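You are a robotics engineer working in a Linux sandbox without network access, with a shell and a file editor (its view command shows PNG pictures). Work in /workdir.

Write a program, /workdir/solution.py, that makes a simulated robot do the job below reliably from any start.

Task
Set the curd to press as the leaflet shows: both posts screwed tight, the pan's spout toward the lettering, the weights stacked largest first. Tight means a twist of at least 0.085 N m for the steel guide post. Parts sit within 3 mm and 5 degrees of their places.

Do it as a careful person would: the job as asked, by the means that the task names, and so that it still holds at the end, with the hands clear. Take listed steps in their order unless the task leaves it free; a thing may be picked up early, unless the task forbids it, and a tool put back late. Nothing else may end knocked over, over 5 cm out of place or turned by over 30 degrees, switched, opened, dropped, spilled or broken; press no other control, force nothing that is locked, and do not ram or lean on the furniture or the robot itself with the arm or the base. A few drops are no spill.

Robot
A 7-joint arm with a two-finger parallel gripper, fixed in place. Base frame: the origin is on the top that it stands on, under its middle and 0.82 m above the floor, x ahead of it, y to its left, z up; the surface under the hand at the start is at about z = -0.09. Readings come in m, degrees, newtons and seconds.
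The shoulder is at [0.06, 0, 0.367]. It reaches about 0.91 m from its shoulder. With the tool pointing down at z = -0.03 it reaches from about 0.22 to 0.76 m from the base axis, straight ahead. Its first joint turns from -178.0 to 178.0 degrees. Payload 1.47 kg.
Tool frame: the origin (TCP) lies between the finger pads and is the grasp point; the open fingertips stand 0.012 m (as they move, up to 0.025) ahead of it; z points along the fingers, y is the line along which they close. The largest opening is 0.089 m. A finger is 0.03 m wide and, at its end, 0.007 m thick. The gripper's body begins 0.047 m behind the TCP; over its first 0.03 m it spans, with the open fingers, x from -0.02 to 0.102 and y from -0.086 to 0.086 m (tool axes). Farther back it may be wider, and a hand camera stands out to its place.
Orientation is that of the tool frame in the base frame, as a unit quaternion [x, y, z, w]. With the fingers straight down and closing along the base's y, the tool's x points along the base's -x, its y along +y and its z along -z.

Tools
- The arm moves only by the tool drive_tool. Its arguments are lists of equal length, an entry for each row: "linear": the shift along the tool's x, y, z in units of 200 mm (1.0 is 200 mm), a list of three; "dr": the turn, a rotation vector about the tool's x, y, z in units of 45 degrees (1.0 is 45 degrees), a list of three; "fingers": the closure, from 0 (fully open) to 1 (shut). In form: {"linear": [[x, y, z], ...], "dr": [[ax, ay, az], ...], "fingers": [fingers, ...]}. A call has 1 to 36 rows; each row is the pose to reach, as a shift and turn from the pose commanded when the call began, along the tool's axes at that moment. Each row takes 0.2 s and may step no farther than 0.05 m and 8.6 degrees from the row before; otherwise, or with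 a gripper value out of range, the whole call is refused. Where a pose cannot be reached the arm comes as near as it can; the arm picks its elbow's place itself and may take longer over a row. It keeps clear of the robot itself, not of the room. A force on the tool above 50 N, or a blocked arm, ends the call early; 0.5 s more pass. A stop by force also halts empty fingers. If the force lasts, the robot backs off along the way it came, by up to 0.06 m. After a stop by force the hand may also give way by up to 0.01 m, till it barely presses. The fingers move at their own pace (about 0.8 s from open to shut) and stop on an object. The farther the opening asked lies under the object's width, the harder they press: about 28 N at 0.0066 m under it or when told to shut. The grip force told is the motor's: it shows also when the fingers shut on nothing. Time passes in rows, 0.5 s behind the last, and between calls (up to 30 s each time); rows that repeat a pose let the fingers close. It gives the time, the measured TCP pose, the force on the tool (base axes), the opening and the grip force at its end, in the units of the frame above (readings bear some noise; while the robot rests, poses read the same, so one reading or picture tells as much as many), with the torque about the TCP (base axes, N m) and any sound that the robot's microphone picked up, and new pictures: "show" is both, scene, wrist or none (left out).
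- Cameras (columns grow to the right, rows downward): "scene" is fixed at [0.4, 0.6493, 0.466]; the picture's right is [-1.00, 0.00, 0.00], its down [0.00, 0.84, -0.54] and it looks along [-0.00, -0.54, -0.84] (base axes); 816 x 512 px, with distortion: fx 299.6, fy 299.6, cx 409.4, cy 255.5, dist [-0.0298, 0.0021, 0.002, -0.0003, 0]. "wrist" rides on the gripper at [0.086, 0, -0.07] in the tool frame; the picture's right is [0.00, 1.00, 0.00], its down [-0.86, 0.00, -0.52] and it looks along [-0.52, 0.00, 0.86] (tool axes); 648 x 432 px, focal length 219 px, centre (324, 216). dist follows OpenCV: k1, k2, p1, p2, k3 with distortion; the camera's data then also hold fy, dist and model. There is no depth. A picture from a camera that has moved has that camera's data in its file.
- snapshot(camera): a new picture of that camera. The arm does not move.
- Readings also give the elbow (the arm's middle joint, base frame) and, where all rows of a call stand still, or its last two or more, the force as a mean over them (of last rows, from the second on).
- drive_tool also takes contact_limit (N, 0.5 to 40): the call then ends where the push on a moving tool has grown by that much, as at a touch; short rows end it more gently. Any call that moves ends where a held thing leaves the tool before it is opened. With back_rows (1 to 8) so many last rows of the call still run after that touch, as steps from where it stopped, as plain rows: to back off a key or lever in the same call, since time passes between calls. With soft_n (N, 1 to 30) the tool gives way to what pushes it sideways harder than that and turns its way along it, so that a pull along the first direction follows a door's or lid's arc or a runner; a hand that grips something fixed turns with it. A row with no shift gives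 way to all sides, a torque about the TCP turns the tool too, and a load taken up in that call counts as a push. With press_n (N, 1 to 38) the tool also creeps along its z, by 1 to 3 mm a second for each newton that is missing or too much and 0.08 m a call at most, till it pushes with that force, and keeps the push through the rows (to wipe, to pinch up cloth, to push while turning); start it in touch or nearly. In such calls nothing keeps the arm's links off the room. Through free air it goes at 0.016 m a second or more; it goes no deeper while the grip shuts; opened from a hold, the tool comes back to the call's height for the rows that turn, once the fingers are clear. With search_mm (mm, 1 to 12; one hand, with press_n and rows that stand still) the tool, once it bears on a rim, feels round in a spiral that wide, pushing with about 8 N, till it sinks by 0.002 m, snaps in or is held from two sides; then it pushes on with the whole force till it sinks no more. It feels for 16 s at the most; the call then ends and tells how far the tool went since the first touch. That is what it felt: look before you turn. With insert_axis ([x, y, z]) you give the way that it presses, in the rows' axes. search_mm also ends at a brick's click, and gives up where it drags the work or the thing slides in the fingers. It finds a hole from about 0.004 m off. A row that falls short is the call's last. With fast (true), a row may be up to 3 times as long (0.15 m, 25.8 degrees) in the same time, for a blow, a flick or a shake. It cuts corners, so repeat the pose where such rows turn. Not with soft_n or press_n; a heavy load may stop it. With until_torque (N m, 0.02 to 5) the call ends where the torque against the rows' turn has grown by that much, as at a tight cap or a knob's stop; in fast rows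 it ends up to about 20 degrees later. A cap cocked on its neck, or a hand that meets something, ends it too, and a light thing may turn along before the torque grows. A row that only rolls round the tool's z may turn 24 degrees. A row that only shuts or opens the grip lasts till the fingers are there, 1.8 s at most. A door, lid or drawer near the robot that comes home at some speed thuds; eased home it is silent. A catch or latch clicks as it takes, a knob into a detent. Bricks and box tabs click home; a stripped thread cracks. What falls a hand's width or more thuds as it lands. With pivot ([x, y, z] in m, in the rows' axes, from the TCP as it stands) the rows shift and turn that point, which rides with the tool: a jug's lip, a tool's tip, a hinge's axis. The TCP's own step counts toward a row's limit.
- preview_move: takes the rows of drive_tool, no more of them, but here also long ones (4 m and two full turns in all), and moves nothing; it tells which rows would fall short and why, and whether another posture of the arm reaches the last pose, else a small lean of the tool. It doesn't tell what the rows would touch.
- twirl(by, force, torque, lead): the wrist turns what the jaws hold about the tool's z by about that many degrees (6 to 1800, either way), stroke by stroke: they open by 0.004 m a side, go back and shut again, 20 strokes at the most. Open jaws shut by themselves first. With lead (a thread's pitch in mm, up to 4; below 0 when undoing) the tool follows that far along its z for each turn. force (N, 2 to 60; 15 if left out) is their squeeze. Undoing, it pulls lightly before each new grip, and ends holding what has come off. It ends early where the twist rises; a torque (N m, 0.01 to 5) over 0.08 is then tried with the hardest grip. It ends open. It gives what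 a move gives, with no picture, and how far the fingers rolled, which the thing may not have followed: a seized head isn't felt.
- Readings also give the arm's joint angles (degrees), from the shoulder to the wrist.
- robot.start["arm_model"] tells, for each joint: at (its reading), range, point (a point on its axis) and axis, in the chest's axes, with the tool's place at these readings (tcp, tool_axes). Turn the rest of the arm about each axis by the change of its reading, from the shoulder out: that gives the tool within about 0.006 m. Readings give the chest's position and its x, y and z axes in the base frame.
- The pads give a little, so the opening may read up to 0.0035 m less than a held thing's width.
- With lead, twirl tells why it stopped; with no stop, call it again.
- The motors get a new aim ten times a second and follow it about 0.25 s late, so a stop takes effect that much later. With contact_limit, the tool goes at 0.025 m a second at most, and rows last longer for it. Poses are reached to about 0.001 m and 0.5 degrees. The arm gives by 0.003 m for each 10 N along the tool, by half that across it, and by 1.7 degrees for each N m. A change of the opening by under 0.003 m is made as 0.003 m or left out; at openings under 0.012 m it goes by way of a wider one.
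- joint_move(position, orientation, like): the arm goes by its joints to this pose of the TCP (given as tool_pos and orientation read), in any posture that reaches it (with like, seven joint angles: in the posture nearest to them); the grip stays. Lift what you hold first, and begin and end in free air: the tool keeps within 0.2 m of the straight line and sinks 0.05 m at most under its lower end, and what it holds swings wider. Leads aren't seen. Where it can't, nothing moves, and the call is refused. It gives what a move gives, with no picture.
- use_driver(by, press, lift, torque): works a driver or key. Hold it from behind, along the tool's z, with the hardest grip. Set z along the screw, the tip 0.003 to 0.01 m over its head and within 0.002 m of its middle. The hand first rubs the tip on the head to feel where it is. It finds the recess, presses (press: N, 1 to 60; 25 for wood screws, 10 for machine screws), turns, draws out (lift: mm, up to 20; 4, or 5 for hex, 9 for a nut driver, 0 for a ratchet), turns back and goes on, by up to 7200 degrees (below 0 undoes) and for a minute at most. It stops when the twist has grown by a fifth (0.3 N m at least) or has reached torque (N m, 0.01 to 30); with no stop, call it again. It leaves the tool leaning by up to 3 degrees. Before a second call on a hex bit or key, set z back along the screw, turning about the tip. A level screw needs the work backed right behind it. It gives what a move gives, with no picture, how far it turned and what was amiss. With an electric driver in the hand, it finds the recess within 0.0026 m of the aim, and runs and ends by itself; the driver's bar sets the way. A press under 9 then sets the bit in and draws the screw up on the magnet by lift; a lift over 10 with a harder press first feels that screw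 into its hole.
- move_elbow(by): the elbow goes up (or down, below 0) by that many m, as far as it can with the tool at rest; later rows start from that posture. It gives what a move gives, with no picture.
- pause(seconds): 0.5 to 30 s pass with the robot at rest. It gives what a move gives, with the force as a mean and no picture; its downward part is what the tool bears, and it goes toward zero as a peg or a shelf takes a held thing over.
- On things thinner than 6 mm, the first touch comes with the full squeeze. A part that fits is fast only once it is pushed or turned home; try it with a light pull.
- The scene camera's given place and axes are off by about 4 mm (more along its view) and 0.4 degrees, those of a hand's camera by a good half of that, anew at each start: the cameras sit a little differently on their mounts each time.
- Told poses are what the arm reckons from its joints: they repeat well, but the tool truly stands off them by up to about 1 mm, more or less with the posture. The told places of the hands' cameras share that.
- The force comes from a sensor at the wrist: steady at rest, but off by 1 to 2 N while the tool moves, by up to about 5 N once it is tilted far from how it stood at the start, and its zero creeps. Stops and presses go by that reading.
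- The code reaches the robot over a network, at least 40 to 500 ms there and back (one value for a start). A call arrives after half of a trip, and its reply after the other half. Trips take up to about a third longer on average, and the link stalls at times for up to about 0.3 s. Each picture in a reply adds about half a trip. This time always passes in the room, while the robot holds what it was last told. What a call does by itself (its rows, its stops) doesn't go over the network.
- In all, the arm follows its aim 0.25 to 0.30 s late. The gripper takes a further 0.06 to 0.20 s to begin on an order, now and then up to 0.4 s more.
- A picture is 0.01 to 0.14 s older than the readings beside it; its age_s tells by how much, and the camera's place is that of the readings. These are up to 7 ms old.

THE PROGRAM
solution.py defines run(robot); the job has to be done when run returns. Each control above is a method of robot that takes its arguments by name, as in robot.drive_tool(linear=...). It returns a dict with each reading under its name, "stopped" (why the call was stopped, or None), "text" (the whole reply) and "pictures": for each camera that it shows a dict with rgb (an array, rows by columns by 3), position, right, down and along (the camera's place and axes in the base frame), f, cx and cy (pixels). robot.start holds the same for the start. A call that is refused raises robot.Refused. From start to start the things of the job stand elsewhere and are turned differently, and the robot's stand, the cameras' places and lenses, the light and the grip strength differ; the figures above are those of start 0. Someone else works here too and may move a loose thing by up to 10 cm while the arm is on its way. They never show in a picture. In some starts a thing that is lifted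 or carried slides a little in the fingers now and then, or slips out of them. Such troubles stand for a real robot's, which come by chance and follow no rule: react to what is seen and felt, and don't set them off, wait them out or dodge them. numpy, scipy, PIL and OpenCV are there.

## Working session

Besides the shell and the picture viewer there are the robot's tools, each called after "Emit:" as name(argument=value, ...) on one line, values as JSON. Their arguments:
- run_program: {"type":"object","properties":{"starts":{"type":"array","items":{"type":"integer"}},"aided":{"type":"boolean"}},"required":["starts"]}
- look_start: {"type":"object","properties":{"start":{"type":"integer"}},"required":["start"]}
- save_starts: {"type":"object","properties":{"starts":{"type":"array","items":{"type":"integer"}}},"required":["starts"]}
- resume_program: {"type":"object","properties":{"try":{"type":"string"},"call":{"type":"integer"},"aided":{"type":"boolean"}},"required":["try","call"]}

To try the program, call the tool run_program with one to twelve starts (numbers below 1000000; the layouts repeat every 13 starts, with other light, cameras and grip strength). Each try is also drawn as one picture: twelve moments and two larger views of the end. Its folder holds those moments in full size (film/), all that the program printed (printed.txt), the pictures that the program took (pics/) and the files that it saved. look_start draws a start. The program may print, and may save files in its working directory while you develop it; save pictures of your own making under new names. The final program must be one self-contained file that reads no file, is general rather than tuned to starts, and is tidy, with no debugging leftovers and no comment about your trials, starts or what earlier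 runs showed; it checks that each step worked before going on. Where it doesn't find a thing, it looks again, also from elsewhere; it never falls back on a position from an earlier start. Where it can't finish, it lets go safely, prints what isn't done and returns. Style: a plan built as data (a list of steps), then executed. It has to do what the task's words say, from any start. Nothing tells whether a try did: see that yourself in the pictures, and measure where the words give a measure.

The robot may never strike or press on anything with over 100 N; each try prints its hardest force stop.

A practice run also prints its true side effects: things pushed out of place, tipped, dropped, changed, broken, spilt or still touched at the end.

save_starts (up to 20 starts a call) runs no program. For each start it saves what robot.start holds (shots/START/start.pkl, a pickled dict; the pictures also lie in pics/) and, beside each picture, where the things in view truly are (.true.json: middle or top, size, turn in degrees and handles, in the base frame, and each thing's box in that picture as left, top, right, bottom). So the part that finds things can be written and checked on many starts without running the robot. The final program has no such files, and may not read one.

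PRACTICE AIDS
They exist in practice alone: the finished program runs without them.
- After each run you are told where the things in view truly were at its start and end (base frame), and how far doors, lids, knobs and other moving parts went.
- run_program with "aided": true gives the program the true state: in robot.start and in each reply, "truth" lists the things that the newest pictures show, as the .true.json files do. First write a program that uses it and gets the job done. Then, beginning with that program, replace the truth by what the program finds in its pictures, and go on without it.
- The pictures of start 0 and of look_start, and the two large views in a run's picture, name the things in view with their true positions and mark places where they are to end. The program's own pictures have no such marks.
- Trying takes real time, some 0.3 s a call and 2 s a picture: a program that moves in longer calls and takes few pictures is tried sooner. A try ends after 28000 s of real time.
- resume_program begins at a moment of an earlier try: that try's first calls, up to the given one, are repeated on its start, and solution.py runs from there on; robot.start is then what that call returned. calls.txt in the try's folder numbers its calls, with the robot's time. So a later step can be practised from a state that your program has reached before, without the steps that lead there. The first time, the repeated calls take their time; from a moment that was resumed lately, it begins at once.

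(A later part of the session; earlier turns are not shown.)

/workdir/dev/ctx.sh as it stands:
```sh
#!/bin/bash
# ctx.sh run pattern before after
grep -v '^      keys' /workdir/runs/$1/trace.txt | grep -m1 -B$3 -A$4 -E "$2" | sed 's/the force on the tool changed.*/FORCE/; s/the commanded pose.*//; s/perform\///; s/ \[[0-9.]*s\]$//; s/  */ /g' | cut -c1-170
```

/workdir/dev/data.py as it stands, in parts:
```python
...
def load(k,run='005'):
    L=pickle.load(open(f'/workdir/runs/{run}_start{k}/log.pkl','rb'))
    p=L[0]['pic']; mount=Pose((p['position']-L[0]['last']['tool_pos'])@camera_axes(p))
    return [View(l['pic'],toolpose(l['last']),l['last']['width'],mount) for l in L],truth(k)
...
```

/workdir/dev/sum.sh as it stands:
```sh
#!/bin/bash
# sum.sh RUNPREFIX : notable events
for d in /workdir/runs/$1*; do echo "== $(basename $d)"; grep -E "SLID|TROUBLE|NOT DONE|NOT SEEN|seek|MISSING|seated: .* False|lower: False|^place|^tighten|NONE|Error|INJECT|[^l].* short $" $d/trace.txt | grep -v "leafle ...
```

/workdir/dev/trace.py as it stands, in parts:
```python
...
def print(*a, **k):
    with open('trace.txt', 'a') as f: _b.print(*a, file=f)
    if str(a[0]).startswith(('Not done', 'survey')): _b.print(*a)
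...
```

Emit:
run_program(starts=[37,40,48,49,50,51,52,53,54,55,56,57], aided=true)

```text
start 37: the program ran to its end; ended at 845 s after 353 calls; force stops 0; side effects: none; picture: runs/018_start37/film.png
truly, at the start (base frame, m): cheese press base middle [0.459, 0.246, -0.07], turned 157.0 degrees; blue whey pan middle [0.764, 0.33, -0.079], turned -141.0 degrees; wrapped curd middle [0.202, 0.476, -0.07], turned -136.0 degrees; perforated cheese hoop middle [0.61, 0.509, -0.055], turned -85.0 degrees; wooden follower middle [0.554, 0.431, -0.062], turned 64.0 degrees; pressing bar middle [0.641, 0.02, -0.04], turned 141.0 degrees; large iron weight middle [0.281, 0.33, -0.076], turned -130.0 degrees; medium iron weight middle [0.462, 0.581, -0.079], turned -37.0 degrees; small iron weight middle [0.768, 0.06, -0.079], turned -37.0 degrees; steel guide post middle [0.327, 0.523, -0.002], turned 165.0 degrees; steel guide post middle [0.269, 0.539, -0.002], turned 165.0 degrees; drilled post rest middle [0.298, 0.531, -0.072], turned 165.0 degrees; leaflet middle [0.295, 0.097, 0.043], turned 137.0 degrees; curd stand middle [0.416, 0.465, -0.087], turned 135.0 degrees
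truly, at the end (base frame, m): cheese press base middle [0.459, 0.246, -0.07], turned 157.0 degrees; blue whey pan middle [0.464, 0.258, -0.058], turned 157.0 degrees; perforated cheese hoop middle [0.458, 0.246, -0.03], turned -107.0 degrees; wooden follower middle [0.458, 0.246, 0.008], turned 41.0 degrees; pressing bar middle [0.459, 0.247, 0.086], turned 157.0 degrees; large iron weight middle [0.459, 0.246, 0.066], turned -108.0 degrees; medium iron weight middle [0.459, 0.246, 0.091], turned -60.0 degrees; small iron weight middle [0.459, 0.246, 0.114], turned -16.0 degrees; steel guide post middle [0.537, 0.213, 0.017], turned 173.0 degrees; steel guide post middle [0.381, 0.28, 0.017], turned 135.0 degrees; leaflet middle [0.295, 0.097, 0.043], turned 137.0 degrees; curd stand middle [0.416, 0.465, -0.087], turned 135.0 degrees; drilled post rest middle [0.298, 0.531, -0.072], turned 165.0 degrees

start 40: the program ran to its end; ended at 815 s after 321 calls; force stops 0; side effects: none; picture: runs/018_start40/film.png
truly, at the start (base frame, m): cheese press base middle [0.524, 0.174, -0.07], turned 136.0 degrees; blue whey pan middle [0.771, 0.25, -0.079], turned 148.0 degrees; wrapped curd middle [0.48, 0.483, -0.07], turned -45.0 degrees; perforated cheese hoop middle [0.701, 0.374, -0.055], turned 77.0 degrees; wooden follower middle [0.708, 0.098, -0.062], turned 8.0 degrees; pressing bar middle [0.721, -0.059, -0.04], turned 128.0 degrees; large iron weight middle [0.208, 0.256, -0.076], turned 16.0 degrees; medium iron weight middle [0.426, 0.567, -0.079], turned -163.0 degrees; small iron weight middle [0.631, 0.27, -0.079], turned -115.0 degrees; steel guide post middle [0.341, 0.375, -0.002], turned 125.0 degrees; steel guide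 post middle [0.306, 0.424, -0.002], turned 125.0 degrees; curd stand middle [0.486, 0.395, -0.087], turned 135.0 degrees; leaflet middle [0.371, 0.031, 0.043], turned 137.0 degrees; drilled post rest middle [0.324, 0.399, -0.072], turned 125.0 degrees
truly, at the end (base frame, m): cheese press base middle [0.524, 0.173, -0.07], turned 136.0 degrees; blue whey pan middle [0.533, 0.183, -0.058], turned 136.0 degrees; perforated cheese hoop middle [0.524, 0.174, -0.03], turned 38.0 degrees; wooden follower middle [0.524, 0.174, 0.008], turned -6.0 degrees; pressing bar middle [0.525, 0.173, 0.086], turned 136.0 degrees; large iron weight middle [0.525, 0.173, 0.066], turned -118.0 degrees; medium iron weight middle [0.525, 0.173, 0.091], turned 135.0 degrees; small iron weight middle [0.524, 0.173, 0.114], turned -129.0 degrees; steel guide post middle [0.585, 0.114, 0.017], turned 57.0 degrees; steel guide post middle [0.462, 0.232, 0.017], turned 104.0 degrees; leaflet middle [0.371, 0.031, 0.043], turned 137.0 degrees; curd stand middle [0.486, 0.395, -0.087], turned 135.0 degrees; drilled post rest middle [0.324, 0.399, -0.072], turned 126.0 degrees

start 48: the program ran to its end; ended at 912 s after 408 calls; force stops 0; side effects: none; picture: runs/018_start48/film.png
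truly, at the start (base frame, m): cheese press base middle [0.487, 0.322, -0.07], turned 148.0 degrees; blue whey pan middle [0.658, 0.208, -0.079], turned 142.0 degrees; wrapped curd middle [0.445, 0.605, -0.07], turned -7.0 degrees; perforated cheese hoop middle [0.656, 0.378, -0.055], turned 149.0 degrees; wooden follower middle [0.604, 0.459, -0.062], turned -122.0 degrees; pressing bar middle [0.631, 0.065, -0.04], turned 135.0 degrees; large iron weight middle [0.318, 0.407, -0.076], turned 128.0 degrees; medium iron weight middle [0.129, 0.419, -0.079], turned 125.0 degrees; small iron weight middle [0.72, 0.129, -0.079], turned 140.0 degrees; steel guide post middle [0.281, 0.542, -0.002], turned 136.0 degrees; steel guide post middle [0.238, 0.584, -0.002], turned 136.0 degrees; drilled post rest middle [0.26, 0.563, -0.072], turned 136.0 degrees; leaflet middle [0.299, 0.21, 0.043], turned 135.0 degrees; curd stand middle [0.38, 0.501, -0.087], turned 135.0 degrees
truly, at the end (base frame, m): cheese press base middle [0.487, 0.321, -0.07], turned 148.0 degrees; blue whey pan middle [0.493, 0.332, -0.058], turned 148.0 degrees; perforated cheese hoop middle [0.486, 0.321, -0.03], turned 122.0 degrees; wooden follower middle [0.486, 0.322, 0.008], turned -171.0 degrees; pressing bar middle [0.487, 0.321, 0.086], turned 149.0 degrees; large iron weight middle [0.487, 0.321, 0.066], turned 141.0 degrees; medium iron weight middle [0.488, 0.32, 0.091], turned 63.0 degrees; small iron weight middle [0.487, 0.321, 0.114], turned 147.0 degrees; steel guide post middle [0.56, 0.277, 0.017], turned 60.0 degrees; steel guide post middle [0.415, 0.366, 0.017], turned 107.0 degrees; leaflet middle [0.299, 0.21, 0.043], turned 135.0 degrees; curd stand middle [0.38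, 0.501, -0.087], turned 135.0 degrees; drilled post rest middle [0.26, 0.563, -0.072], turned 136.0 degrees

start 49: the program ran to its end; ended at 768 s after 313 calls; force stops 0; side effects: none; picture: runs/018_start49/film.png
truly, at the start (base frame, m): cheese press base middle [0.516, 0.288, -0.07], turned 134.0 degrees; blue whey pan middle [0.713, 0.185, -0.079], turned 106.0 degrees; wrapped curd middle [0.267, 0.562, -0.07], turned 39.0 degrees; perforated cheese hoop middle [0.671, 0.447, -0.055], turned -159.0 degrees; wooden follower middle [0.351, 0.373, -0.062], turned -118.0 degrees; pressing bar middle [0.643, 0.034, -0.04], turned 141.0 degrees; large iron weight middle [0.565, 0.494, -0.076], turned 46.0 degrees; medium iron weight middle [0.462, 0.605, -0.079], turned 117.0 degrees; small iron weight middle [0.746, 0.031, -0.079], turned -43.0 degrees; steel guide post middle [0.205, 0.4, -0.002], turned 166.0 degrees; steel guide post middle [0.147, 0.414, -0.002], turned 166.0 degrees; leaflet middle [0.298, 0.112, 0.043], turned 134.0 degrees
truly, at the end (base frame, m): cheese press base middle [0.516, 0.288, -0.07], turned 134.0 degrees; blue whey pan middle [0.526, 0.297, -0.058], turned 134.0 degrees; perforated cheese hoop middle [0.517, 0.288, -0.03], turned 79.0 degrees; wooden follower middle [0.516, 0.289, 0.008], turned -168.0 degrees; pressing bar middle [0.517, 0.288, 0.086], turned 134.0 degrees; large iron weight middle [0.517, 0.288, 0.066], turned 15.0 degrees; medium iron weight middle [0.517, 0.289, 0.091], turned 86.0 degrees; small iron weight middle [0.517, 0.288, 0.114], turned 5.0 degrees; steel guide post middle [0.575, 0.227, 0.017], turned -178.0 degrees; steel guide post middle [0.457, 0.349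, 0.017], turned 124.0 degrees; leaflet middle [0.298, 0.112, 0.043], turned 134.0 degrees; curd stand middle [0.416, 0.465, -0.087], turned 135.0 degrees

start 50: the program ran to its end; ended at 809 s after 340 calls; force stops 0; side effects: none; picture: runs/018_start50/film.png
truly, at the start (base frame, m): cheese press base middle [0.459, 0.246, -0.07], turned 157.0 degrees; blue whey pan middle [0.764, 0.33, -0.079], turned -141.0 degrees; wrapped curd middle [0.202, 0.476, -0.07], turned -136.0 degrees; perforated cheese hoop middle [0.61, 0.509, -0.055], turned -85.0 degrees; wooden follower middle [0.554, 0.431, -0.062], turned 64.0 degrees; pressing bar middle [0.641, 0.02, -0.04], turned 141.0 degrees; large iron weight middle [0.281, 0.33, -0.076], turned -130.0 degrees; medium iron weight middle [0.462, 0.581, -0.079], turned -37.0 degrees; small iron weight middle [0.768, 0.06, -0.079], turned -37.0 degrees; steel guide post middle [0.327, 0.523, -0.002], turned 165.0 degrees; steel guide post middle [0.269, 0.539, -0.002], turned 165.0 degrees; leaflet middle [0.295, 0.097, 0.043], turned 137.0 degrees; leaflet middle [0.671, -0.319, 0.043], turned 135.0 degrees; hive roof middle [0.827, -0.177, -0.055], turned 135.0 degrees; purple cell plug middle [0.879, -0.012, -0.078], turned 135.0 degrees
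truly, at the end (base frame, m): cheese press base middle [0.459, 0.246, -0.07], turned 157.0 degrees; blue whey pan middle [0.464, 0.258, -0.058], turned 157.0 degrees; perforated cheese hoop middle [0.459, 0.246, -0.03], turned -109.0 degrees; wooden follower middle [0.459, 0.246, 0.008], turned 41.0 degrees; pressing bar middle [0.458, 0.246, 0.086], turned 157.0 degrees; large iron weight middle [0.458, 0.246, 0.066], turned -108.0 degrees; medium iron weight middle [0.457, 0.246, 0.091], turned -60.0 degrees; small iron weight middle [0.458, 0.246, 0.114], turned -16.0 degrees; steel guide post middle [0.537, 0.213, 0.017], turned -179.0 degrees; steel guide post middle [0.381, 0.28, 0.017], turned 130.0 degrees; leaflet middle [0.295, 0.097, 0.043], turned 137.0 degrees; curd stand middle [0.416, 0.465, -0.087], turned 135.0 degrees; drilled post rest middle [0.298, 0.531, -0.072], turned 165.0 degrees

start 51: the program ran to its end; ended at 1007 s after 383 calls; force stops 0; side effects: none; picture: runs/018_start51/film.png
truly, at the start (base frame, m): cheese press base middle [0.476, -0.026, 0.02], turned 145.0 degrees; blue whey pan middle [0.211, 0.028, 0.011], turned 144.0 degrees; wrapped curd middle [0.389, -0.343, 0.026], turned -173.0 degrees; perforated cheese hoop middle [0.238, -0.208, 0.035], turned -169.0 degrees; wooden follower middle [0.43, -0.17, 0.028], turned -71.0 degrees; pressing bar middle [0.345, 0.207, 0.05], turned -121.0 degrees; large iron weight middle [0.506, -0.402, 0.014], turned 36.0 degrees; medium iron weight middle [0.575, -0.166, 0.011], turned -118.0 degrees; small iron weight middle [0.262, 0.285, 0.011], turned 8.0 degrees; steel guide post middle [0.677, -0.205, 0.088], turned -27.0 degrees; steel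 guide post middle [0.731, -0.233, 0.088], turned -27.0 degrees; leaflet middle [0.641, 0.102, 0.133], turned -45.0 degrees; sock middle [0.71, 0.465, 0.095], its own corners (two of the hem, then the upper outer ends) [[0.519, 0.439, 0.097], [0.715, 0.375, 0.092], [0.891, 0.549, 0.093], [0.829, 0.601, 0.093]], the middle of its top edge [0.663, 0.442, 0.092], 100% lying open; leaflet middle [0.248, 0.531, 0.133], turned -45.0 degrees
truly, at the end (base frame, m): cheese press base middle [0.476, -0.026, 0.02], turned 145.0 degrees; blue whey pan middle [0.483, -0.015, 0.032], turned 145.0 degrees; perforated cheese hoop middle [0.476, -0.026, 0.06], turned -128.0 degrees; wooden follower middle [0.476, -0.026, 0.098], turned -31.0 degrees; pressing bar middle [0.477, -0.026, 0.176], turned -35.0 degrees; large iron weight middle [0.477, -0.026, 0.156], turned 31.0 degrees; medium iron weight middle [0.476, -0.026, 0.181], turned -89.0 degrees; small iron weight middle [0.476, -0.026, 0.204], turned 3.0 degrees; steel guide post middle [0.406, 0.023, 0.107], turned 2.0 degrees; steel guide post middle [0.545, -0.075, 0.107], turned -7.0 degrees; leaflet middle [0.641, 0.102, 0.133], turned -45.0 degrees; drilled post rest middle [0.704, -0.219, 0.018], turned -27.0 degrees; curd stand middle [0.413, -0.309, 0.003], turned -56.0 degrees

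start 52: the program ran to its end; ended at 794 s after 319 calls; force stops 0; side effects: none; picture: runs/018_start52/film.png
truly, at the start (base frame, m): cheese press base middle [0.492, 0.345, -0.07], turned 141.0 degrees; blue whey pan middle [0.73, 0.282, -0.079], turned 132.0 degrees; wrapped curd middle [0.333, 0.538, -0.07], turned -81.0 degrees; perforated cheese hoop middle [0.701, 0.425, -0.055], turned 120.0 degrees; wooden follower middle [0.555, 0.5, -0.062], turned -96.0 degrees; pressing bar middle [0.625, 0.116, -0.04], turned 136.0 degrees; large iron weight middle [0.296, 0.433, -0.076], turned -76.0 degrees; medium iron weight middle [0.338, 0.683, -0.079], turned 136.0 degrees; small iron weight middle [0.707, 0.136, -0.079], turned -29.0 degrees; steel guide post middle [0.188, 0.462, -0.002], turned 119.0 degrees; steel guide post middle [0.159, 0.514, -0.002], turned 119.0 degrees; leaflet middle [0.338, 0.162, 0.043], turned 133.0 degrees; leaflet middle [0.671, -0.248, 0.043], turned 135.0 degrees; hive roof middle [0.827, -0.106, -0.055], turned 135.0 degrees; purple cell plug middle [0.879, 0.059, -0.078], turned 135.0 degrees; sock middle [0.209, -0.182, 0.005], its own corners (two of the hem, then the upper outer ends) [[0.401, -0.156, 0.007], [0.204, -0.092, 0.002], [0.028, -0.266, 0.003], [0.09, -0.318, 0.003]], the middle of its top edge [0.256, -0.159, 0.002], 100% lying open
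truly, at the end (base frame, m): cheese press base middle [0.492, 0.344, -0.07], turned 141.0 degrees; blue whey pan middle [0.5, 0.354, -0.058], turned 141.0 degrees; perforated cheese hoop middle [0.492, 0.344, -0.03], turned 171.0 degrees; wooden follower middle [0.491, 0.344, 0.008], turned -150.0 degrees; pressing bar middle [0.492, 0.344, 0.086], turned 141.0 degrees; large iron weight middle [0.492, 0.344, 0.066], turned -85.0 degrees; medium iron weight middle [0.492, 0.344, 0.091], turned 97.0 degrees; small iron weight middle [0.492, 0.344, 0.114], turned -8.0 degrees; steel guide post middle [0.557, 0.29, 0.017], turned 68.0 degrees; steel guide post middle [0.426, 0.398, 0.017], turned 103.0 degrees; leaflet middle [0.338, 0.162, 0.043], turned 133.0 degrees; curd stand middle [0.416, 0.536, -0.087], turned 135.0 degrees

start 53: the program ran to its end; ended at 789 s after 315 calls; force stops 0; side effects: none; picture: runs/018_start53/film.png
truly, at the start (base frame, m): cheese press base middle [0.524, 0.174, -0.07], turned 136.0 degrees; blue whey pan middle [0.771, 0.25, -0.079], turned 148.0 degrees; wrapped curd middle [0.48, 0.483, -0.07], turned -45.0 degrees; perforated cheese hoop middle [0.701, 0.374, -0.055], turned 77.0 degrees; wooden follower middle [0.708, 0.098, -0.062], turned 8.0 degrees; pressing bar middle [0.721, -0.059, -0.04], turned 128.0 degrees; large iron weight middle [0.208, 0.256, -0.076], turned 16.0 degrees; medium iron weight middle [0.426, 0.567, -0.079], turned -163.0 degrees; small iron weight middle [0.631, 0.27, -0.079], turned -115.0 degrees; steel guide post middle [0.341, 0.375, -0.002], turned 125.0 degrees; steel guide post middle [0.306, 0.424, -0.002], turned 125.0 degrees; drilled post rest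 middle [0.324, 0.399, -0.072], turned 125.0 degrees; leaflet middle [0.371, 0.031, 0.043], turned 137.0 degrees; curd stand middle [0.486, 0.395, -0.087], turned 135.0 degrees
truly, at the end (base frame, m): cheese press base middle [0.523, 0.173, -0.07], turned 136.0 degrees; blue whey pan middle [0.533, 0.182, -0.058], turned 136.0 degrees; perforated cheese hoop middle [0.524, 0.173, -0.03], turned 33.0 degrees; wooden follower middle [0.524, 0.174, 0.008], turned -6.0 degrees; pressing bar middle [0.523, 0.173, 0.086], turned 136.0 degrees; large iron weight middle [0.524, 0.173, 0.066], turned -118.0 degrees; medium iron weight middle [0.523, 0.173, 0.091], turned -132.0 degrees; small iron weight middle [0.523, 0.173, 0.114], turned -129.0 degrees; steel guide post middle [0.584, 0.114, 0.017], turned 52.0 degrees; steel guide post middle [0.462, 0.232, 0.017], turned 99.0 degrees; leaflet middle [0.371, 0.031, 0.043], turned 137.0 degrees; curd stand middle [0.486, 0.395, -0.087], turned 135.0 degrees; drilled post rest middle [0.324, 0.399, -0.072], turned 125.0 degrees

start 54: the program ran to its end; ended at 2 s after 1 calls; force stops 0; side effects: none; picture: runs/018_start54/film.png
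truly, at the start (base frame, m): cheese press base middle [0.524, 0.24, -0.07], turned 142.0 degrees; blue whey pan middle [0.753, 0.35, -0.079], turned -136.0 degrees; wrapped curd middle [0.487, 0.45, -0.066], turned 50.0 degrees; perforated cheese hoop middle [0.585, 0.383, -0.055], turned 129.0 degrees; wooden follower middle [0.681, 0.139, -0.062], turned 17.0 degrees; pressing bar middle [0.601, -0.052, -0.04], turned 46.0 degrees; large iron weight middle [0.36, 0.338, -0.076], turned -69.0 degrees; medium iron weight middle [0.298, 0.476, -0.079], turned 7.0 degrees; small iron weight middle [0.743, 0.025, -0.079], turned -3.0 degrees; steel guide post middle [0.23, 0.313, -0.002], turned 147.0 degrees; steel guide post middle [0.179, 0.346, -0.002], turned 147.0 degrees; leaflet middle [0.342, 0.06, 0.043], turned 135.0 degrees; sock middle [0.245, -0.288, 0.005], its own corners (two of the hem, then the upper outer ends) [[0.436, -0.262, 0.007], [0.239, -0.198, 0.002], [0.063, -0.372, 0.003], [0.125, -0.424, 0.003]], the middle of its top edge [0.291, -0.265, 0.002], 100% lying open
truly, at the end (base frame, m): cheese press base middle [0.524, 0.24, -0.07], turned 142.0 degrees; blue whey pan middle [0.753, 0.35, -0.079], turned -136.0 degrees; wrapped curd middle [0.487, 0.45, -0.066], turned 50.0 degrees; perforated cheese hoop middle [0.585, 0.383, -0.055], turned 129.0 degrees; wooden follower middle [0.681, 0.139, -0.062], turned 17.0 degrees; pressing bar middle [0.601, -0.052, -0.04], turned 46.0 degrees; large iron weight middle [0.36, 0.338, -0.076], turned -69.0 degrees; medium iron weight middle [0.298, 0.476, -0.079], turned 7.0 degrees; small iron weight middle [0.743, 0.025, -0.079], turned -3.0 degrees; steel guide post middle [0.23, 0.313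, -0.002], turned 147.0 degrees; steel guide post middle [0.179, 0.346, -0.002], turned 147.0 degrees; leaflet middle [0.342, 0.06, 0.043], turned 135.0 degrees
    return _nx.concatenate(arrs, 0, dtype=dtype, casting=casting)
           ~~~~~~~~~~~~~~~^^^^^^^^^^^^^^^^^^^^^^^^^^^^^^^^^^^^^^^
ValueError: need at least one array to concatenate

start 55: the program ran to its end; ended at 746 s after 313 calls; force stops 0; side effects: none; picture: runs/018_start55/film.png
truly, at the start (base frame, m): cheese press base middle [0.553, -0.208, -0.07], turned 97.0 degrees; blue whey pan middle [0.701, -0.472, -0.079], turned 51.0 degrees; wrapped curd middle [0.465, 0.08, -0.07], turned 89.0 degrees; perforated cheese hoop middle [0.709, -0.267, -0.055], turned -22.0 degrees; wooden follower middle [0.741, -0.144, -0.062], turned 88.0 degrees; pressing bar middle [0.474, -0.474, -0.04], turned -98.0 degrees; large iron weight middle [0.545, -0.007, -0.076], turned -65.0 degrees; medium iron weight middle [0.816, 0.004, -0.079], turned 38.0 degrees; small iron weight middle [0.575, -0.474, -0.079], turned -106.0 degrees; steel guide post middle [0.546, 0.09, -0.002], turned 62.0 degrees; steel guide post middle [0.574, 0.143, -0.002], turned 62.0 degrees; leaflet middle [0.318, -0.197, 0.043], turned 92.0 degrees; curd stand middle [0.673, -0.015, -0.087], turned 90.0 degrees; drilled post rest middle [0.56, 0.116, -0.072], turned 62.0 degrees
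truly, at the end (base frame, m): cheese press base middle [0.553, -0.208, -0.07], turned 97.0 degrees; blue whey pan middle [0.566, -0.206, -0.058], turned 98.0 degrees; perforated cheese hoop middle [0.553, -0.208, -0.03], turned -59.0 degrees; wooden follower middle [0.553, -0.207, 0.008], turned 65.0 degrees; pressing bar middle [0.553, -0.207, 0.086], turned -83.0 degrees; large iron weight middle [0.553, -0.207, 0.066], turned -133.0 degrees; medium iron weight middle [0.553, -0.207, 0.091], turned 16.0 degrees; small iron weight middle [0.553, -0.208, 0.114], turned -84.0 degrees; steel guide post middle [0.564, -0.292, 0.017], turned 10.0 degrees; steel guide post middle [0.543, -0.123, 0.017], turned 42.0 degrees; leaflet middle [0.318, -0.197, 0.043], turned 92.0 degrees; curd stand middle [0.673, -0.015, -0.087], turned 90.0 degrees; drilled post rest middle [0.56, 0.116, -0.072], turned 62.0 degrees

start 56: the program ran to its end; ended at 892 s after 320 calls; force stops 0; side effects: none; picture: runs/018_start56/film.png
truly, at the start (base frame, m): cheese press base middle [0.479, 0.267, -0.07], turned 135.0 degrees; blue whey pan middle [0.664, 0.193, -0.079], turned 131.0 degrees; wrapped curd middle [0.541, 0.44, -0.07], turned 23.0 degrees; perforated cheese hoop middle [0.646, 0.38, -0.055], turned 118.0 degrees; wooden follower middle [0.733, 0.323, -0.062], turned -80.0 degrees; pressing bar middle [0.638, 0.052, -0.04], turned -47.0 degrees; large iron weight middle [0.493, 0.566, -0.076], turned 18.0 degrees; medium iron weight middle [0.322, 0.375, -0.079], turned -53.0 degrees; small iron weight middle [0.76, 0.092, -0.079], turned 39.0 degrees; steel guide post middle [0.255, 0.426, -0.002], turned 158.0 degrees; steel guide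 post middle [0.2, 0.449, -0.002], turned 158.0 degrees; leaflet middle [0.398, 0.051, 0.043], turned 127.0 degrees; drilled post rest middle [0.227, 0.438, -0.072], turned 158.0 degrees; curd stand middle [0.416, 0.465, -0.087], turned 135.0 degrees
truly, at the end (base frame, m): cheese press base middle [0.48, 0.267, -0.07], turned 135.0 degrees; blue whey pan middle [0.489, 0.276, -0.058], turned 135.0 degrees; perforated cheese hoop middle [0.48, 0.267, -0.03], turned 73.0 degrees; wooden follower middle [0.48, 0.267, 0.008], turned -125.0 degrees; pressing bar middle [0.48, 0.266, 0.086], turned -45.0 degrees; large iron weight middle [0.48, 0.266, 0.066], turned -27.0 degrees; medium iron weight middle [0.479, 0.266, 0.091], turned -158.0 degrees; small iron weight middle [0.48, 0.266, 0.114], turned 69.0 degrees; steel guide post middle [0.54, 0.207, 0.017], turned 172.0 degrees; steel guide post middle [0.42, 0.327, 0.017], turned 131.0 degrees; leaflet middle [0.398, 0.051, 0.043], turned 127.0 degrees; curd stand middle [0.416, 0.465, -0.087], turned 135.0 degrees; drilled post rest middle [0.227, 0.438, -0.072], turned 158.0 degrees

start 57: the program ran to its end; ended at 842 s after 314 calls; force stops 0; side effects: none; picture: runs/018_start57/film.png
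truly, at the start (base frame, m): cheese press base middle [0.465, 0.242, -0.07], turned 131.0 degrees; blue whey pan middle [0.789, 0.222, -0.079], turned 36.0 degrees; wrapped curd middle [0.413, 0.597, -0.07], turned -99.0 degrees; perforated cheese hoop middle [0.603, 0.385, -0.055], turned 122.0 degrees; wooden follower middle [0.533, 0.443, -0.062], turned -153.0 degrees; pressing bar middle [0.623, 0.063, -0.04], turned 133.0 degrees; large iron weight middle [0.329, 0.411, -0.076], turned 21.0 degrees; medium iron weight middle [0.234, 0.467, -0.079], turned 119.0 degrees; small iron weight middle [0.624, 0.164, -0.079], turned 131.0 degrees; steel guide post middle [0.161, 0.357, -0.002], turned 107.0 degrees; steel guide post middle [0.144, 0.414, -0.002], turned 107.0 degrees; drilled post rest middle [0.153, 0.385, -0.072], turned 107.0 degrees; curd stand middle [0.416, 0.465, -0.087], turned 135.0 degrees
truly, at the end (base frame, m): cheese press base middle [0.465, 0.242, -0.07], turned 131.0 degrees; blue whey pan middle [0.474, 0.25, -0.058], turned 131.0 degrees; perforated cheese hoop middle [0.465, 0.241, -0.03], turned 73.0 degrees; wooden follower middle [0.466, 0.241, 0.008], turned 158.0 degrees; pressing bar middle [0.465, 0.242, 0.086], turned 131.0 degrees; large iron weight middle [0.465, 0.242, 0.066], turned -28.0 degrees; medium iron weight middle [0.464, 0.241, 0.091], turned 86.0 degrees; small iron weight middle [0.465, 0.242, 0.114], turned -158.0 degrees; steel guide post middle [0.52, 0.178, 0.017], turned 61.0 degrees; steel guide post middle [0.409, 0.306, 0.017], turned 81.0 degrees; leaflet middle [0.351, 0.09, 0.043], turned 135.0 degrees; curd stand middle [0.416, 0.465, -0.087], turned 135.0 degrees
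```

```bash
cd /workdir; head -30 runs/018_start54/trace.txt | cut -c1-200; cat runs/018_start54/calls.txt | cut -c1-300; ls runs/018_start54 runs/018_start54/*/; dev/sum.sh 018 150 12
```

```text
      2.2 drive survey/find_base p [476.8 -51.1 357.5] miss [-0.5  0.4  0.3] F [0.1, -0.2, 0.1] w 88.7 g 0.0   
  route: NONE margin 0.008 [0.2s]
  route: NONE margin 0.008 [0.2s]
  route: NONE margin 0.008 [0.1s]
Traceback (most recent call last):
  File "solution.py", line 1792, in run
    try: _run(robot)
         ~~~~^^^^^^^
  File "solution.py", line 1706, in run
    job.survey()
    ~~~~~~~~~~^^
  File "solution.py", line 1322, in survey
    self.find_base()
    ~~~~~~~~~~~~~~^^
  File "solution.py", line 1265, in find_base
    level, bench.table = find_table(views, centre, z - 0.25)
                         ~~~~~~~~~~^^^^^^^^^^^^^^^^^^^^^^^^^
  File "solution.py", line 661, in find_table
    return max(rough + np.arange(-6, 7) * MM, key=accord), np.median(np.vstack(woods), axis=0)
                                                                     ~~~~~~~~~^^^^^^^
ValueError: need at least one array to concatenate

1 2.2 s drive_tool
runs/018_start54:
calls.txt
film
film.png
pics
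printed.txt
solution.py
trace.txt

runs/018_start54/film/:
00_0s.png
01_0s.png
02_0s.png
03_0s.png
04_0s.png
05_0s.png
06_2s.png
07_2s.png
08_2s.png
09_2s.png
10_2s.png
11_2s.png

runs/018_start54/pics/:
000_scene.json
000_scene.png
000_wrist.json
000_wrist.png
== 018_start37
 in_fingers: second post 0.63 hold [-12. -0.4 147.9] [3.9 0.2] err [-3.2 -2.9 -0.3] lean 3.4/1 SLID
 lower: False above 14.9
 attempt: place pan try 1 NOT DONE t=435
 in_fingers: pan 0.86 hold [ -0.7 -46.4 42.4] [ 0.2 -0.3] err [-0.4 0.2 -0.4] lean 0.2/1 yaw -0.3 SLID
== 018_start40
place curd: a move ended early
 attempt: place curd try 1 NOT DONE t=453
== 018_start48
 in_fingers: pan 0.85 hold [ -1.4 -46.5 40.8] [ 0.8 -0.3] err [ 0.3 0.9 -0.3] lean 0.9/1 yaw 0.3 SLID
 lower: False above 54.1
 lower: False above 54.0
 lower: False above 53.4
 lower: False above 53.8
 TROUBLE in drive_tool insert/carry: it slipped out of the fingers
place follower: it slipped out of the fingers
 attempt: place follower try 1 NOT DONE t=605
 seek: follower 4 views 0.55 at [621.6 463.6 -88.9] leeway 0 err [ 0.6 -0.4 0.8] lean 0.0/0
 TROUBLE in drive_tool insert/carry: it slipped out of the fingers
place small weight: it slipped out of the fingers
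 attempt: place small weight try 1 NOT DONE t=856
== 018_start49
== 018_start50
 attempt: place pan try 1 NOT DONE t=419
== 018_start51
 in_fingers: first post 0.81 hold [ 0.6 0.3 154.9] [-0. -0.1] err [-1.4 0.6 0.1] lean 0.3/0 SLID
 attempt: place first post try 1 NOT DONE t=102
 search: pan MISSING
place pan: it is not where it was
 attempt: place pan try 1 NOT DONE t=434
 seek: pan 4 views 0.35 at [179.5 112.7 0.7] leeway 0 err [-0.3 0.1 0.7] lean 0.0/0 yaw 0.2
 seek: pan 8 views 0.34 at [178.5 112.6 -0.5] leeway 0 err [-1.2 0. -0.5] lean 0.0/0 yaw 0.1
 in_fingers: pan 0.24 hold [ 1.8 46. 57.4] [39.3 -0.3] err [-2.7 -4.4 3.1] lean 27.3/40 yaw -0.1 SLID
place pan: a move ended early
 attempt: place pan try 2 NOT DONE t=560
place pan: a move ended early
 attempt: place pan try 3 NOT DONE t=566
== 018_start52
== 018_start53
== 018_start54
 route: NONE margin 0.008
ValueError: need at least one array to concatenate
== 018_start55
place curd: a move ended early
 attempt: place curd try 1 NOT DONE t=408
 in_fingers: bar 0.82 hold [ 0.1 0.1 95.7] [-0.1 0.1] err [-0.6 -0.4 1. ] lean 0.2/0 yaw -179.5 SLID
== 018_start56
== 018_start57
 TROUBLE in joint_move find_base/views_from: joint_move was refused: it found no way there; nothing moved
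 in_fingers: first post 0.63 hold [ -0.8 0.6 144. ] [-0.8 -0.2] err [-0.7 -1. -0.5] lean 1.0/0 SLID
 search: curd MISSING
 search: follower MISSING
```

Emit:
save_starts(starts=[54])

```text
shots/54: start.pkl, pics/000_scene.true.json, pics/000_wrist.true.json
```

```bash
cd /workdir && python3 - <<'E'
import pickle,glob,numpy as np
for d in sorted(glob.glob('shots/*'),key=lambda s:int(s.split('/')[1])):
    s=pickle.load(open(d+'/start.pkl','rb')); print(d,s['tool_pos'],s['joint angles'],s['elbow'])
E
dev/ctx.sh 018_start57 "refused" 5 8; dev/ctx.sh 018_start55 "ended early" 5 8;  dev/ctx.sh 018_start51 "pan MISSING" 8 100 | grep -v "view"
```

```text
shots/0 [0.5224, 0.1113, 0.2421] [-61.0, 37.9, 83.9, 120.4, -43.4, 62.9, -135.3] [0.195, -0.1361, 0.5951]
shots/1 [0.3313, 0.2156, 0.2454] [47.4, -17.4, -8.9, 148.9, -3.6, 48.4, -138.8] [0.04, -0.0341, 0.662]
shots/2 [0.5119, -0.1522, 0.2591] [3.3, 6.3, -22.4, 121.7, 3.0, 52.5, 159.1] [0.141, -0.015, 0.6529]
shots/3 [0.2856, -0.2551, 0.2208] [-53.0, -15.4, 4.6, 152.0, 1.7, 43.3, 130.0] [0.047, 0.0251, 0.663]
shots/4 [0.2585, 0.3576, 0.2627] [55.2, -6.7, 5.7, 135.6, 0.8, 51.2, -119.6] [0.0659, 0.0169, 0.6639]
shots/5 [0.5318, -0.0493, 0.2405] [-81.2, 43.2, 86.4, 120.2, -48.3, 66.1, -151.7] [0.143, -0.192, 0.5781]
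shots/6 [0.4357, -0.156, 0.2943] [-48.3, -10.8, 24.8, 133.1, 5.4, 56.9, 153.1] [0.0711, 0.021, 0.6639]
shots/7 [0.0721, 0.4835, 0.1971] [81.7, 13.0, 7.0, 124.0, -2.3, 43.1, -89.8] [0.07, 0.1161, 0.641]
shots/8 [0.4252, -0.3128, 0.2032] [-25.7, 12.2, -15.2, 124.2, 4.6, 44.0, 136.0] [0.155, -0.0611, 0.6431]
shots/9 [0.1784, 0.3716, 0.2022] [66.4, -3.4, 6.0, 143.5, 0.5, 39.9, -107.9] [0.0689, 0.0339, 0.663]
shots/10 [0.0962, 0.4698, 0.2699] [79.9, 4.0, 5.7, 122.2, -0.5, 53.9, -94.1] [0.067, 0.072, 0.656]
shots/11 [0.0532, 0.4285, 0.2085] [85.2, 2.5, 5.8, 135.4, -0.4, 42.0, -88.8] [0.06, 0.065, 0.6572]
shots/12 [0.444, -0.1317, 0.3569] [-105.3, -48.5, 65.0, 122.5, 42.9, 84.9, 124.8] [0.16, 0.185, 0.5782]
shots/13 [0.3493, 0.3096, 0.2435] [40.7, -2.3, 6.2, 134.2, 0.3, 48.1, -133.3] [0.0871, 0.0308, 0.6619]
shots/14 [0.3933, 0.1232, 0.2093] [65.6, -15.3, -46.2, 149.5, -16.4, 42.3, -147.3] [0.0768, -0.0541, 0.659]
shots/15 [0.3679, 0.3272, 0.2022] [40.1, 6.8, 6.7, 131.3, -1.2, 42.0, -132.4] [0.1221, 0.0601, 0.6518]
shots/16 [0.3711, -0.2855, 0.2012] [-33.8, 2.4, -8.8, 137.0, 0.7, 40.6, 136.9] [0.1091, -0.042, 0.658]
shots/17 [0.2803, 0.2821, 0.217] [46.2, -11.4, 6.0, 148.9, 1.6, 42.4, -129.2] [0.0521, -0.0011, 0.6651]
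shots/18 [0.5385, 0.3476, 0.1667] [20.8, 35.3, 18.0, 97.2, -13.5, 49.7, -135.5] [0.2499, 0.0902, 0.577]
shots/19 [0.2534, -0.2577, 0.3088] [-59.6, -28.3, 5.9, 146.4, 3.2, 61.8, 124.1] [0.018, 0.0831, 0.6501]
shots/20 [0.1532, 0.3869, 0.2177] [70.7, -4.0, 5.8, 141.1, 0.6, 42.8, -104.0] [0.066, 0.0318, 0.663]
shots/21 [0.5268, -0.0876, 0.2601] [12.5, 5.9, -23.7, 122.0, 3.0, 52.6, 167.1] [0.1409, -0.004, 0.6542]
shots/22 [0.2434, 0.4681, 0.1765] [62.3, 18.4, 6.5, 120.3, -2.9, 41.4, -109.2] [0.121, 0.1282, 0.629]
shots/23 [0.0795, 0.4857, 0.1608] [79.3, 17.8, 8.5, 124.6, -4.2, 37.9, -89.3] [0.0781, 0.1378, 0.6301]
shots/24 [0.3208, 0.3256, 0.2358] [45.5, -2.5, 5.7, 136.0, 0.4, 46.6, -129.0] [0.084, 0.032, 0.6618]
shots/25 [0.4334, -0.1617, 0.3083] [-50.1, -11.8, 25.4, 131.5, 5.8, 59.3, 151.7] [0.069, 0.025, 0.664]
shots/54 [0.4773, -0.0515, 0.2572] [-97.3, 42.3, 99.7, 130.5, -46.2, 66.8, -152.0] [0.0868, -0.1959, 0.5899]
 2.2 drive survey/find_base p [ 65.3 442.1 266.1] miss [-0.1 -0.6 0.2] F [0.2, 0.1, -0.3] w 88.9 g 0.1 
 5.1 joint find_base/views_from p [ 66. 499.6 266.5] miss [ 0. -0.5 0.4] F [-0.1, -0.2, -0.4] w 88.9 g 0.0 
 view 0
 7.1 joint find_base/views_from p [277.9 450.3 266.4] miss [ 1.2 -0.5 0.3] F [-0.3, -0.1, 0.0] w 88.9 g 0.1 
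 view 1
 TROUBLE in joint_move find_base/views_from: joint_move was refused: it found no way there; nothing moved
 11.5 joint overview/views_from p [638.9 -47.6 245.9] miss [ 0.6 -1.3 -0.1] F [0.3, 0.1, -0.2] w 88.9 g 0.1 
 view 2
 13.8 joint overview/views_from p [438.3 -30.2 246.3] miss [-0.7 0.1 0.3] F [0.1, 0.2, 0.1] w 88.9 g 0.1 
 view 3
 16.4 joint overview/views_from p [387.8 193.3 246.3] miss [-0.1 0.8 0.3] F [0.2, -0.3, 0.1] w 88.9 g 0.1 
 view 4
 18.8 joint overview/views_from p [560.7 293.6 245.9] miss [ 0.3 -0.1 -0.1] F [0.0, 0.2, -0.3] w 88.9 g 0.1 
 view 5
 seated: pan True seat [-0.2 -0.1 0.2] 0.92 err [0. 0.1 1.2] lean 0.1/0 yaw -0.4
 attempt: place pan try 1 done t=394
 choose_grasp: curd r 0.413 tilt 0 at [ 0. -0. 34.5] yaw -26
 401.8 drive take/reach_for p [ 537.8 -251.5 4.4] miss [-1. 5. -2.8] F [-0.6, 3.0, -2.3] w 71.0 g 0.0 NOT OK short 
 405.3 drive take/reach_for p [ 538. -254.2 182.6] miss [ 0.2 -2.7 3.2] F [0.2, -0.8, 0.0] w 71.7 g 0.1 NOT OK short 
place curd: a move ended early
 408.1 drive attempt/back_off p [ 538.6 -254. 232.5] miss [ 0.6 0.2 -0.1] F [0.2, -1.0, -0.4] w 71.7 g 0.0 
 attempt: place curd try 1 NOT DONE t=408
 choose_grasp: curd r 0.413 tilt 0 at [ 0. -0. 34.5] yaw -26
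 415.3 drive take/reach_for p [ 538.6 -253.8 232.2] miss [ 0.6 0.4 -0.4] F [0.2, -0.8, -0.5] w 71.7 g 0.0 
 417.9 joint take/reach_for p [465. 81.1 111.9] miss [-0.1 0.7 0.2] F [0.4, 0.2, 0.1] w 71.7 g 0.1 
 421.8 drive take/reach_for p [465.3 80.5 36.5] miss [ 0.2 0.1 -0.2] F [0.3, 0.3, -0.1] w 71.7 g 0.1 
 view 43
 search: curd 0.67 err [0.6 0.4 2.1] lean 0.6/0
 414.8 drive take/reach_for p [405.7 22.7 243. ] miss [-0.7 0. 0.1] F [0.0, -0.4, -0.2] w 23.3 g 0.0 
 415.9 drive take/reach_for p [405.4 22.8 249.8] miss [-0.3 0.1 -0.2] F [0.2, -0.2, -0.5] w 23.3 g 0.0 
 419.6 joint take/reach_for p [254.5 10.2 249.6] miss [-0.4 0.1 -0.4] F [0.2, -0.1, -0.1] w 23.3 g 0.1 
 425.4 drive take/reach_for p [254.4 9.9 124.8] miss [-0.5 -0.2 -0.2] F [0.1, -0.2, -0.1] w 23.3 g 0.1 
 search: pan 0.78 err [-0.4 0.1 -0.1] lean 0.0/0 yaw 0.0
 429.8 drive take/reach_for p [254.3 9.5 74.7] miss [-0.3 0.1 -0.3] F [-0.2, -0.2, -0.1] w 23.3 g 0.1 
 search: pan MISSING
place pan: it is not where it was
 433.5 drive attempt/back_off p [254.3 9.3 125. ] miss [-0.3 -0.1 -0. ] F [-0.2, -0.1, -0.2] w 23.3 g 0.0 
 attempt: place pan try 1 NOT DONE t=434
 435.7 drive place/find_again p [254.5 9.3 124.9] miss [-0.1 -0.1 -0.1] F [0.3, -0.1, -0.5] w 88.8 g 0.1 
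 choose_grasp: pan r 0.164 tilt 16 at [-46.6 -31.5 34.2] yaw -162
 517.9 drive take/reach_for p [ 585.6 -244.9 330.3] miss [-0.2 -0.1 -0.3] F [-0.1, 0.2, 0.0] w 24.1 g 0.2 
 522.3 joint take/reach_for p [234.6 117.5 198.4] miss [ 0.1 -0.1 -0.2] F [0.0, 0.1, -0.1] w 24.1 g 0.1 
 526.3 drive take/reach_for p [234.8 118.1 123.4] miss [ 0.3 0.5 -0.2] F [-0.1, 0.1, -0.1] w 24.1 g 0.1 
 search: pan 0.75 err [-0.7 -0.1 -0.2] lean 0.0/0 yaw -0.3
 530.4 drive take/reach_for p [235.1 117.5 73.8] miss [ 0.1 0.3 -0.1] F [-0.3, 0.0, -0.2] w 24.1 g 0.1 
 search: pan 0.67 err [-0.5 -0.2 0. ] lean 0.1/0 yaw -0.4
 534.2 drive take/reach_for p [235.6 117.2 33.8] miss [ 0.4 0.2 -0.3] F [-0.2, -0.2, -0.1] w 24.1 g 0.0 
 536.0 drive place/take p [235.5 117.1 33.8] miss [ 0.3 0.1 -0.3] F [-0.1, -0.3, 0.0] w 3.0 g 24.6 
 538.7 drive place/take p [235.2 117.3 79.2] miss [0. 0.3 0.1] F [0.0, -0.3, -1.2] w 3.0 g 25.5 
 in_fingers: pan 0.73 hold [21.4 46.2 41.3] [15.8 -0.1] err [-0.3 -0.3 0.5] lean 0.4/0 yaw -0.5
 543.0 drive insert/carry p [234.9 117.4 253.9] miss [-0.3 0.1 -0.3] F [0.0, -0.1, -1.3] w 3.0 g 25.2 
 in_fingers: pan 0.24 hold [ 1.8 46. 57.4] [39.3 -0.3] err [-2.7 -4.4 3.1] lean 27.3/40 yaw -0.1 SLID
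 547.5 joint insert/carry p [531. -25.2 254.3] miss [-0.2 1.2 0.1] F [-0.1, -0.1, -1.0] w 3.3 g 25.3 
 in_fingers: pan 0.21 hold [21.6 45.8 41.1] [15.6 -0.2] err [ -9.3 -13.1 22.6] lean 0.3/44 yaw 0.7
 556.2 drive insert/carry p [531.4 -25.1 115.2] miss [ 0.2 1.3 25.8] F [-0.1, -0.2, -0.8] w 3.3 g 25.3 NOT OK stopped in row 30: FORCE
place pan: a move ended early
 560.0 drive attempt/back_off p [530.7 -26.9 165.1] miss [-0.7 -1.8 -0.1] F [0.2, -0.4, -1.1] w 3.0 g 25.2 
 attempt: place pan try 2 NOT DONE t=560
 563.5 drive insert/carry p [531.9 -26.8 110.9] miss [ 0.7 -0.4 21.5] F [-0.2, -0.4, -1.0] w 3.3 g 25.5 NOT OK stopped in row 14: FORCE
place pan: a move ended early
 566.3 drive attempt/back_off p [530.3 -27.4 161.1] miss [-1.6 -0.6 0.2] F [0.0, -0.4, -1.2] w 3.3 g 25.2 
 attempt: place pan try 3 NOT DONE t=566
 569.8 drive insert/carry p [530.9 -26.6 107.2] miss [-0.3 -0.2 17.8] F [-0.3, -0.2, -0.9] w 3.0 g 25.0 NOT OK stopped in row 14: FORCE
place pan: a move ended early
 572.8 drive attempt/back_off p [530.3 -27.2 156.5] miss [-0.6 -0.6 -0.7] F [-0.6, -0.1, -1.1] w 3.0 g 25.2 
 attempt: place pan try 4 NOT DONE t=573
 576.4 drive insert/carry p [531.2 -26.7 100.3] miss [-0. -0.3 10.9] F [0.0, -0.5, -1.1] w 3.0 g 25.3 NOT OK stopped in row 14: FORCE
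place pan: a move ended early
 579.1 drive attempt/back_off p [531.1 -26.3 151.1] miss [-0.1 0.4 0.8] F [-0.2, -0.6, -0.8] w 3.0 g 24.9 
 attempt: place pan try 5 NOT DONE t=579
 582.6 drive insert/carry p [531.9 -26.2 91.5] miss [0.7 0.2 2.1] F [2.8, 0.5, 1.0] w 3.3 g 25.1 
 in_fingers: pan 0.79 hold [ 3. 46.2 56.1] [34.6 -0.5] err [ 0.5 -0.8 0.1] lean 21.0/21 yaw -0.2 SLID
 587.9 drive insert/carry p [531.8 -26.4 267.7] miss [-0.1 -0.2 1.2] F [0.3, -0.2, -0.9] w 3.3 g 25.1 
 in_fingers: pan 0.64 hold [ 2.7 45.8 56.1] [34.7 -0.3] err [-0.2 -0. 2.3] lean 21.2/21 yaw -0.4
 590.9 joint insert/carry p [533.3 -22.8 266.3] miss [-0.2 0.1 -0.2] F [0.1, -0.2, -0.9] w 3.3 g 25.2 
 in_fingers: pan 0.69 hold [ 2.8 45.6 56. ] [34.8 -0.4] err [ 0. -0.3 1.9] lean 0.3/2 yaw -0.3
 600.1 drive insert/carry p [533.9 -22.9 98.5] miss [ 0.4 0. -0.2] F [0.2, -0.3, -0.9] w 3.3 g 25.0 
 in_fingers: pan 0.65 hold [ 2.3 45.6 56.4] [35.2 -0.2] err [0.8 0.6 1.7] lean 0.8/2 yaw -0.7
 in_fingers: pan 0.86 hold [ 2. 45.3 57.9] [35.7 0.2] err [ 0.5 -0.2 0.4] lean 1.6/2 yaw -0.6
 follow_press: 0.83 err [ 0.1 -0.1 0. ] lean 0.0/0 yaw -0.4
 604.4 drive insert/align p [534.5 -21.3 73. ] miss [-0.5 0.3 -0.2] F [0.2, -0.3, -1.4] w 3.3 g 25.5 
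 in_fingers: pan 0.90 hold [ 1.7 45.4 58.3] [35.8 0.4] err [ 0.1 -0.2 -0.3] lean 0.2/2 yaw -0.6
 follow_press: 0.85 err [-0.3 -0.1 0.2] lean 0.1/0 yaw -0.3
 605.8 drive insert/align p [534.7 -21.4 73.8] miss [-0.1 0.2 0.2] F [0.3, -0.4, -1.3] w 3.3 g 25.2 
 607.3 drive insert/lower p [535. -21.4 69. ] miss [0.2 0.2 0.1] F [0.1, 0.0, -1.2] w 3.3 g 24.8 
 609.6 drive insert/lower p [535.1 -22.5 65.5] miss [ 0.3 -0.9 5.5] F [1.1, -0.9, -0.6] w 3.3 g 24.8 NOT OK stopped in row 8: FORCE
 lower: True above 0.4
 611.4 drive attempt/place p [534.6 -21.1 65.4] miss [-0.5 1.4 -0.1] F [0.1, -0.1, 0.1] w 14.8 g 0.0 
 612.8 drive place/withdraw p [534.2 -21.3 106.1] miss [-0.9 1.2 0.6] F [-0.1, -0.1, -0.1] w 14.8 g 0.1 
 follow_press: 0.84 err [-0.3 -0.1 0.3] lean 0.1/0 yaw -0.4
 seated: pan True seat [ 0.4 -0.2 0.2] 0.91 err [ 0. -0.1 0.2] lean 0.1/0 yaw -0.0
 attempt: place pan try 6 done t=613
 choose_grasp: curd r 0.474 tilt 0 at [-0. -0. 34.5] yaw -14
 621.4 drive take/reach_for p [534.5 -21.3 105.9] miss [-0.6 1.2 0.4] F [0.0, -0.3, -0.3] w 72.2 g 0.1 
 624.7 drive take/reach_for p [534.5 -20. 256.6] miss [0. 1.3 0.7] F [0.1, -0.4, -0.3] w 72.2 g 0.1 
 628.2 joint take/reach_for p [ 387.6 -342.8 255.8] miss [-0.8 -0.3 -0.1] F [0.1, -0.1, -0.3] w 72.2 g 0.1 
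 633.9 drive take/reach_for p [ 388.6 -342.7 131.4] miss [ 0.2 -0.2 -0.1] F [-0.1, -0.3, -0.1] w 72.2 g 0.1 
 search: curd 0.67 err [-0.7 0.4 0.6] lean 0.6/0
 637.8 drive take/reach_for p [ 388.5 -342.8 81.4] miss [ 0.1 -0.1 0.4] F [0.0, -0.5, -0.2] w 72.2 g 0.0 
 search: curd 0.53 err [-0.6 0.3 0. ] lean 0.6/0
 641.5 drive take/reach_for p [ 388.6 -342. 40. ] miss [ 0.1 0.7 -0.5] F [0.1, 0.0, -0.1] w 72.2 g 0.0 
 643.2 drive place/take p [ 388.4 -342.9 40.8] miss [-0.1 -0.2 0.3] F [0.1, -0.6, 1.3] w 45.9 g 1.6 
```

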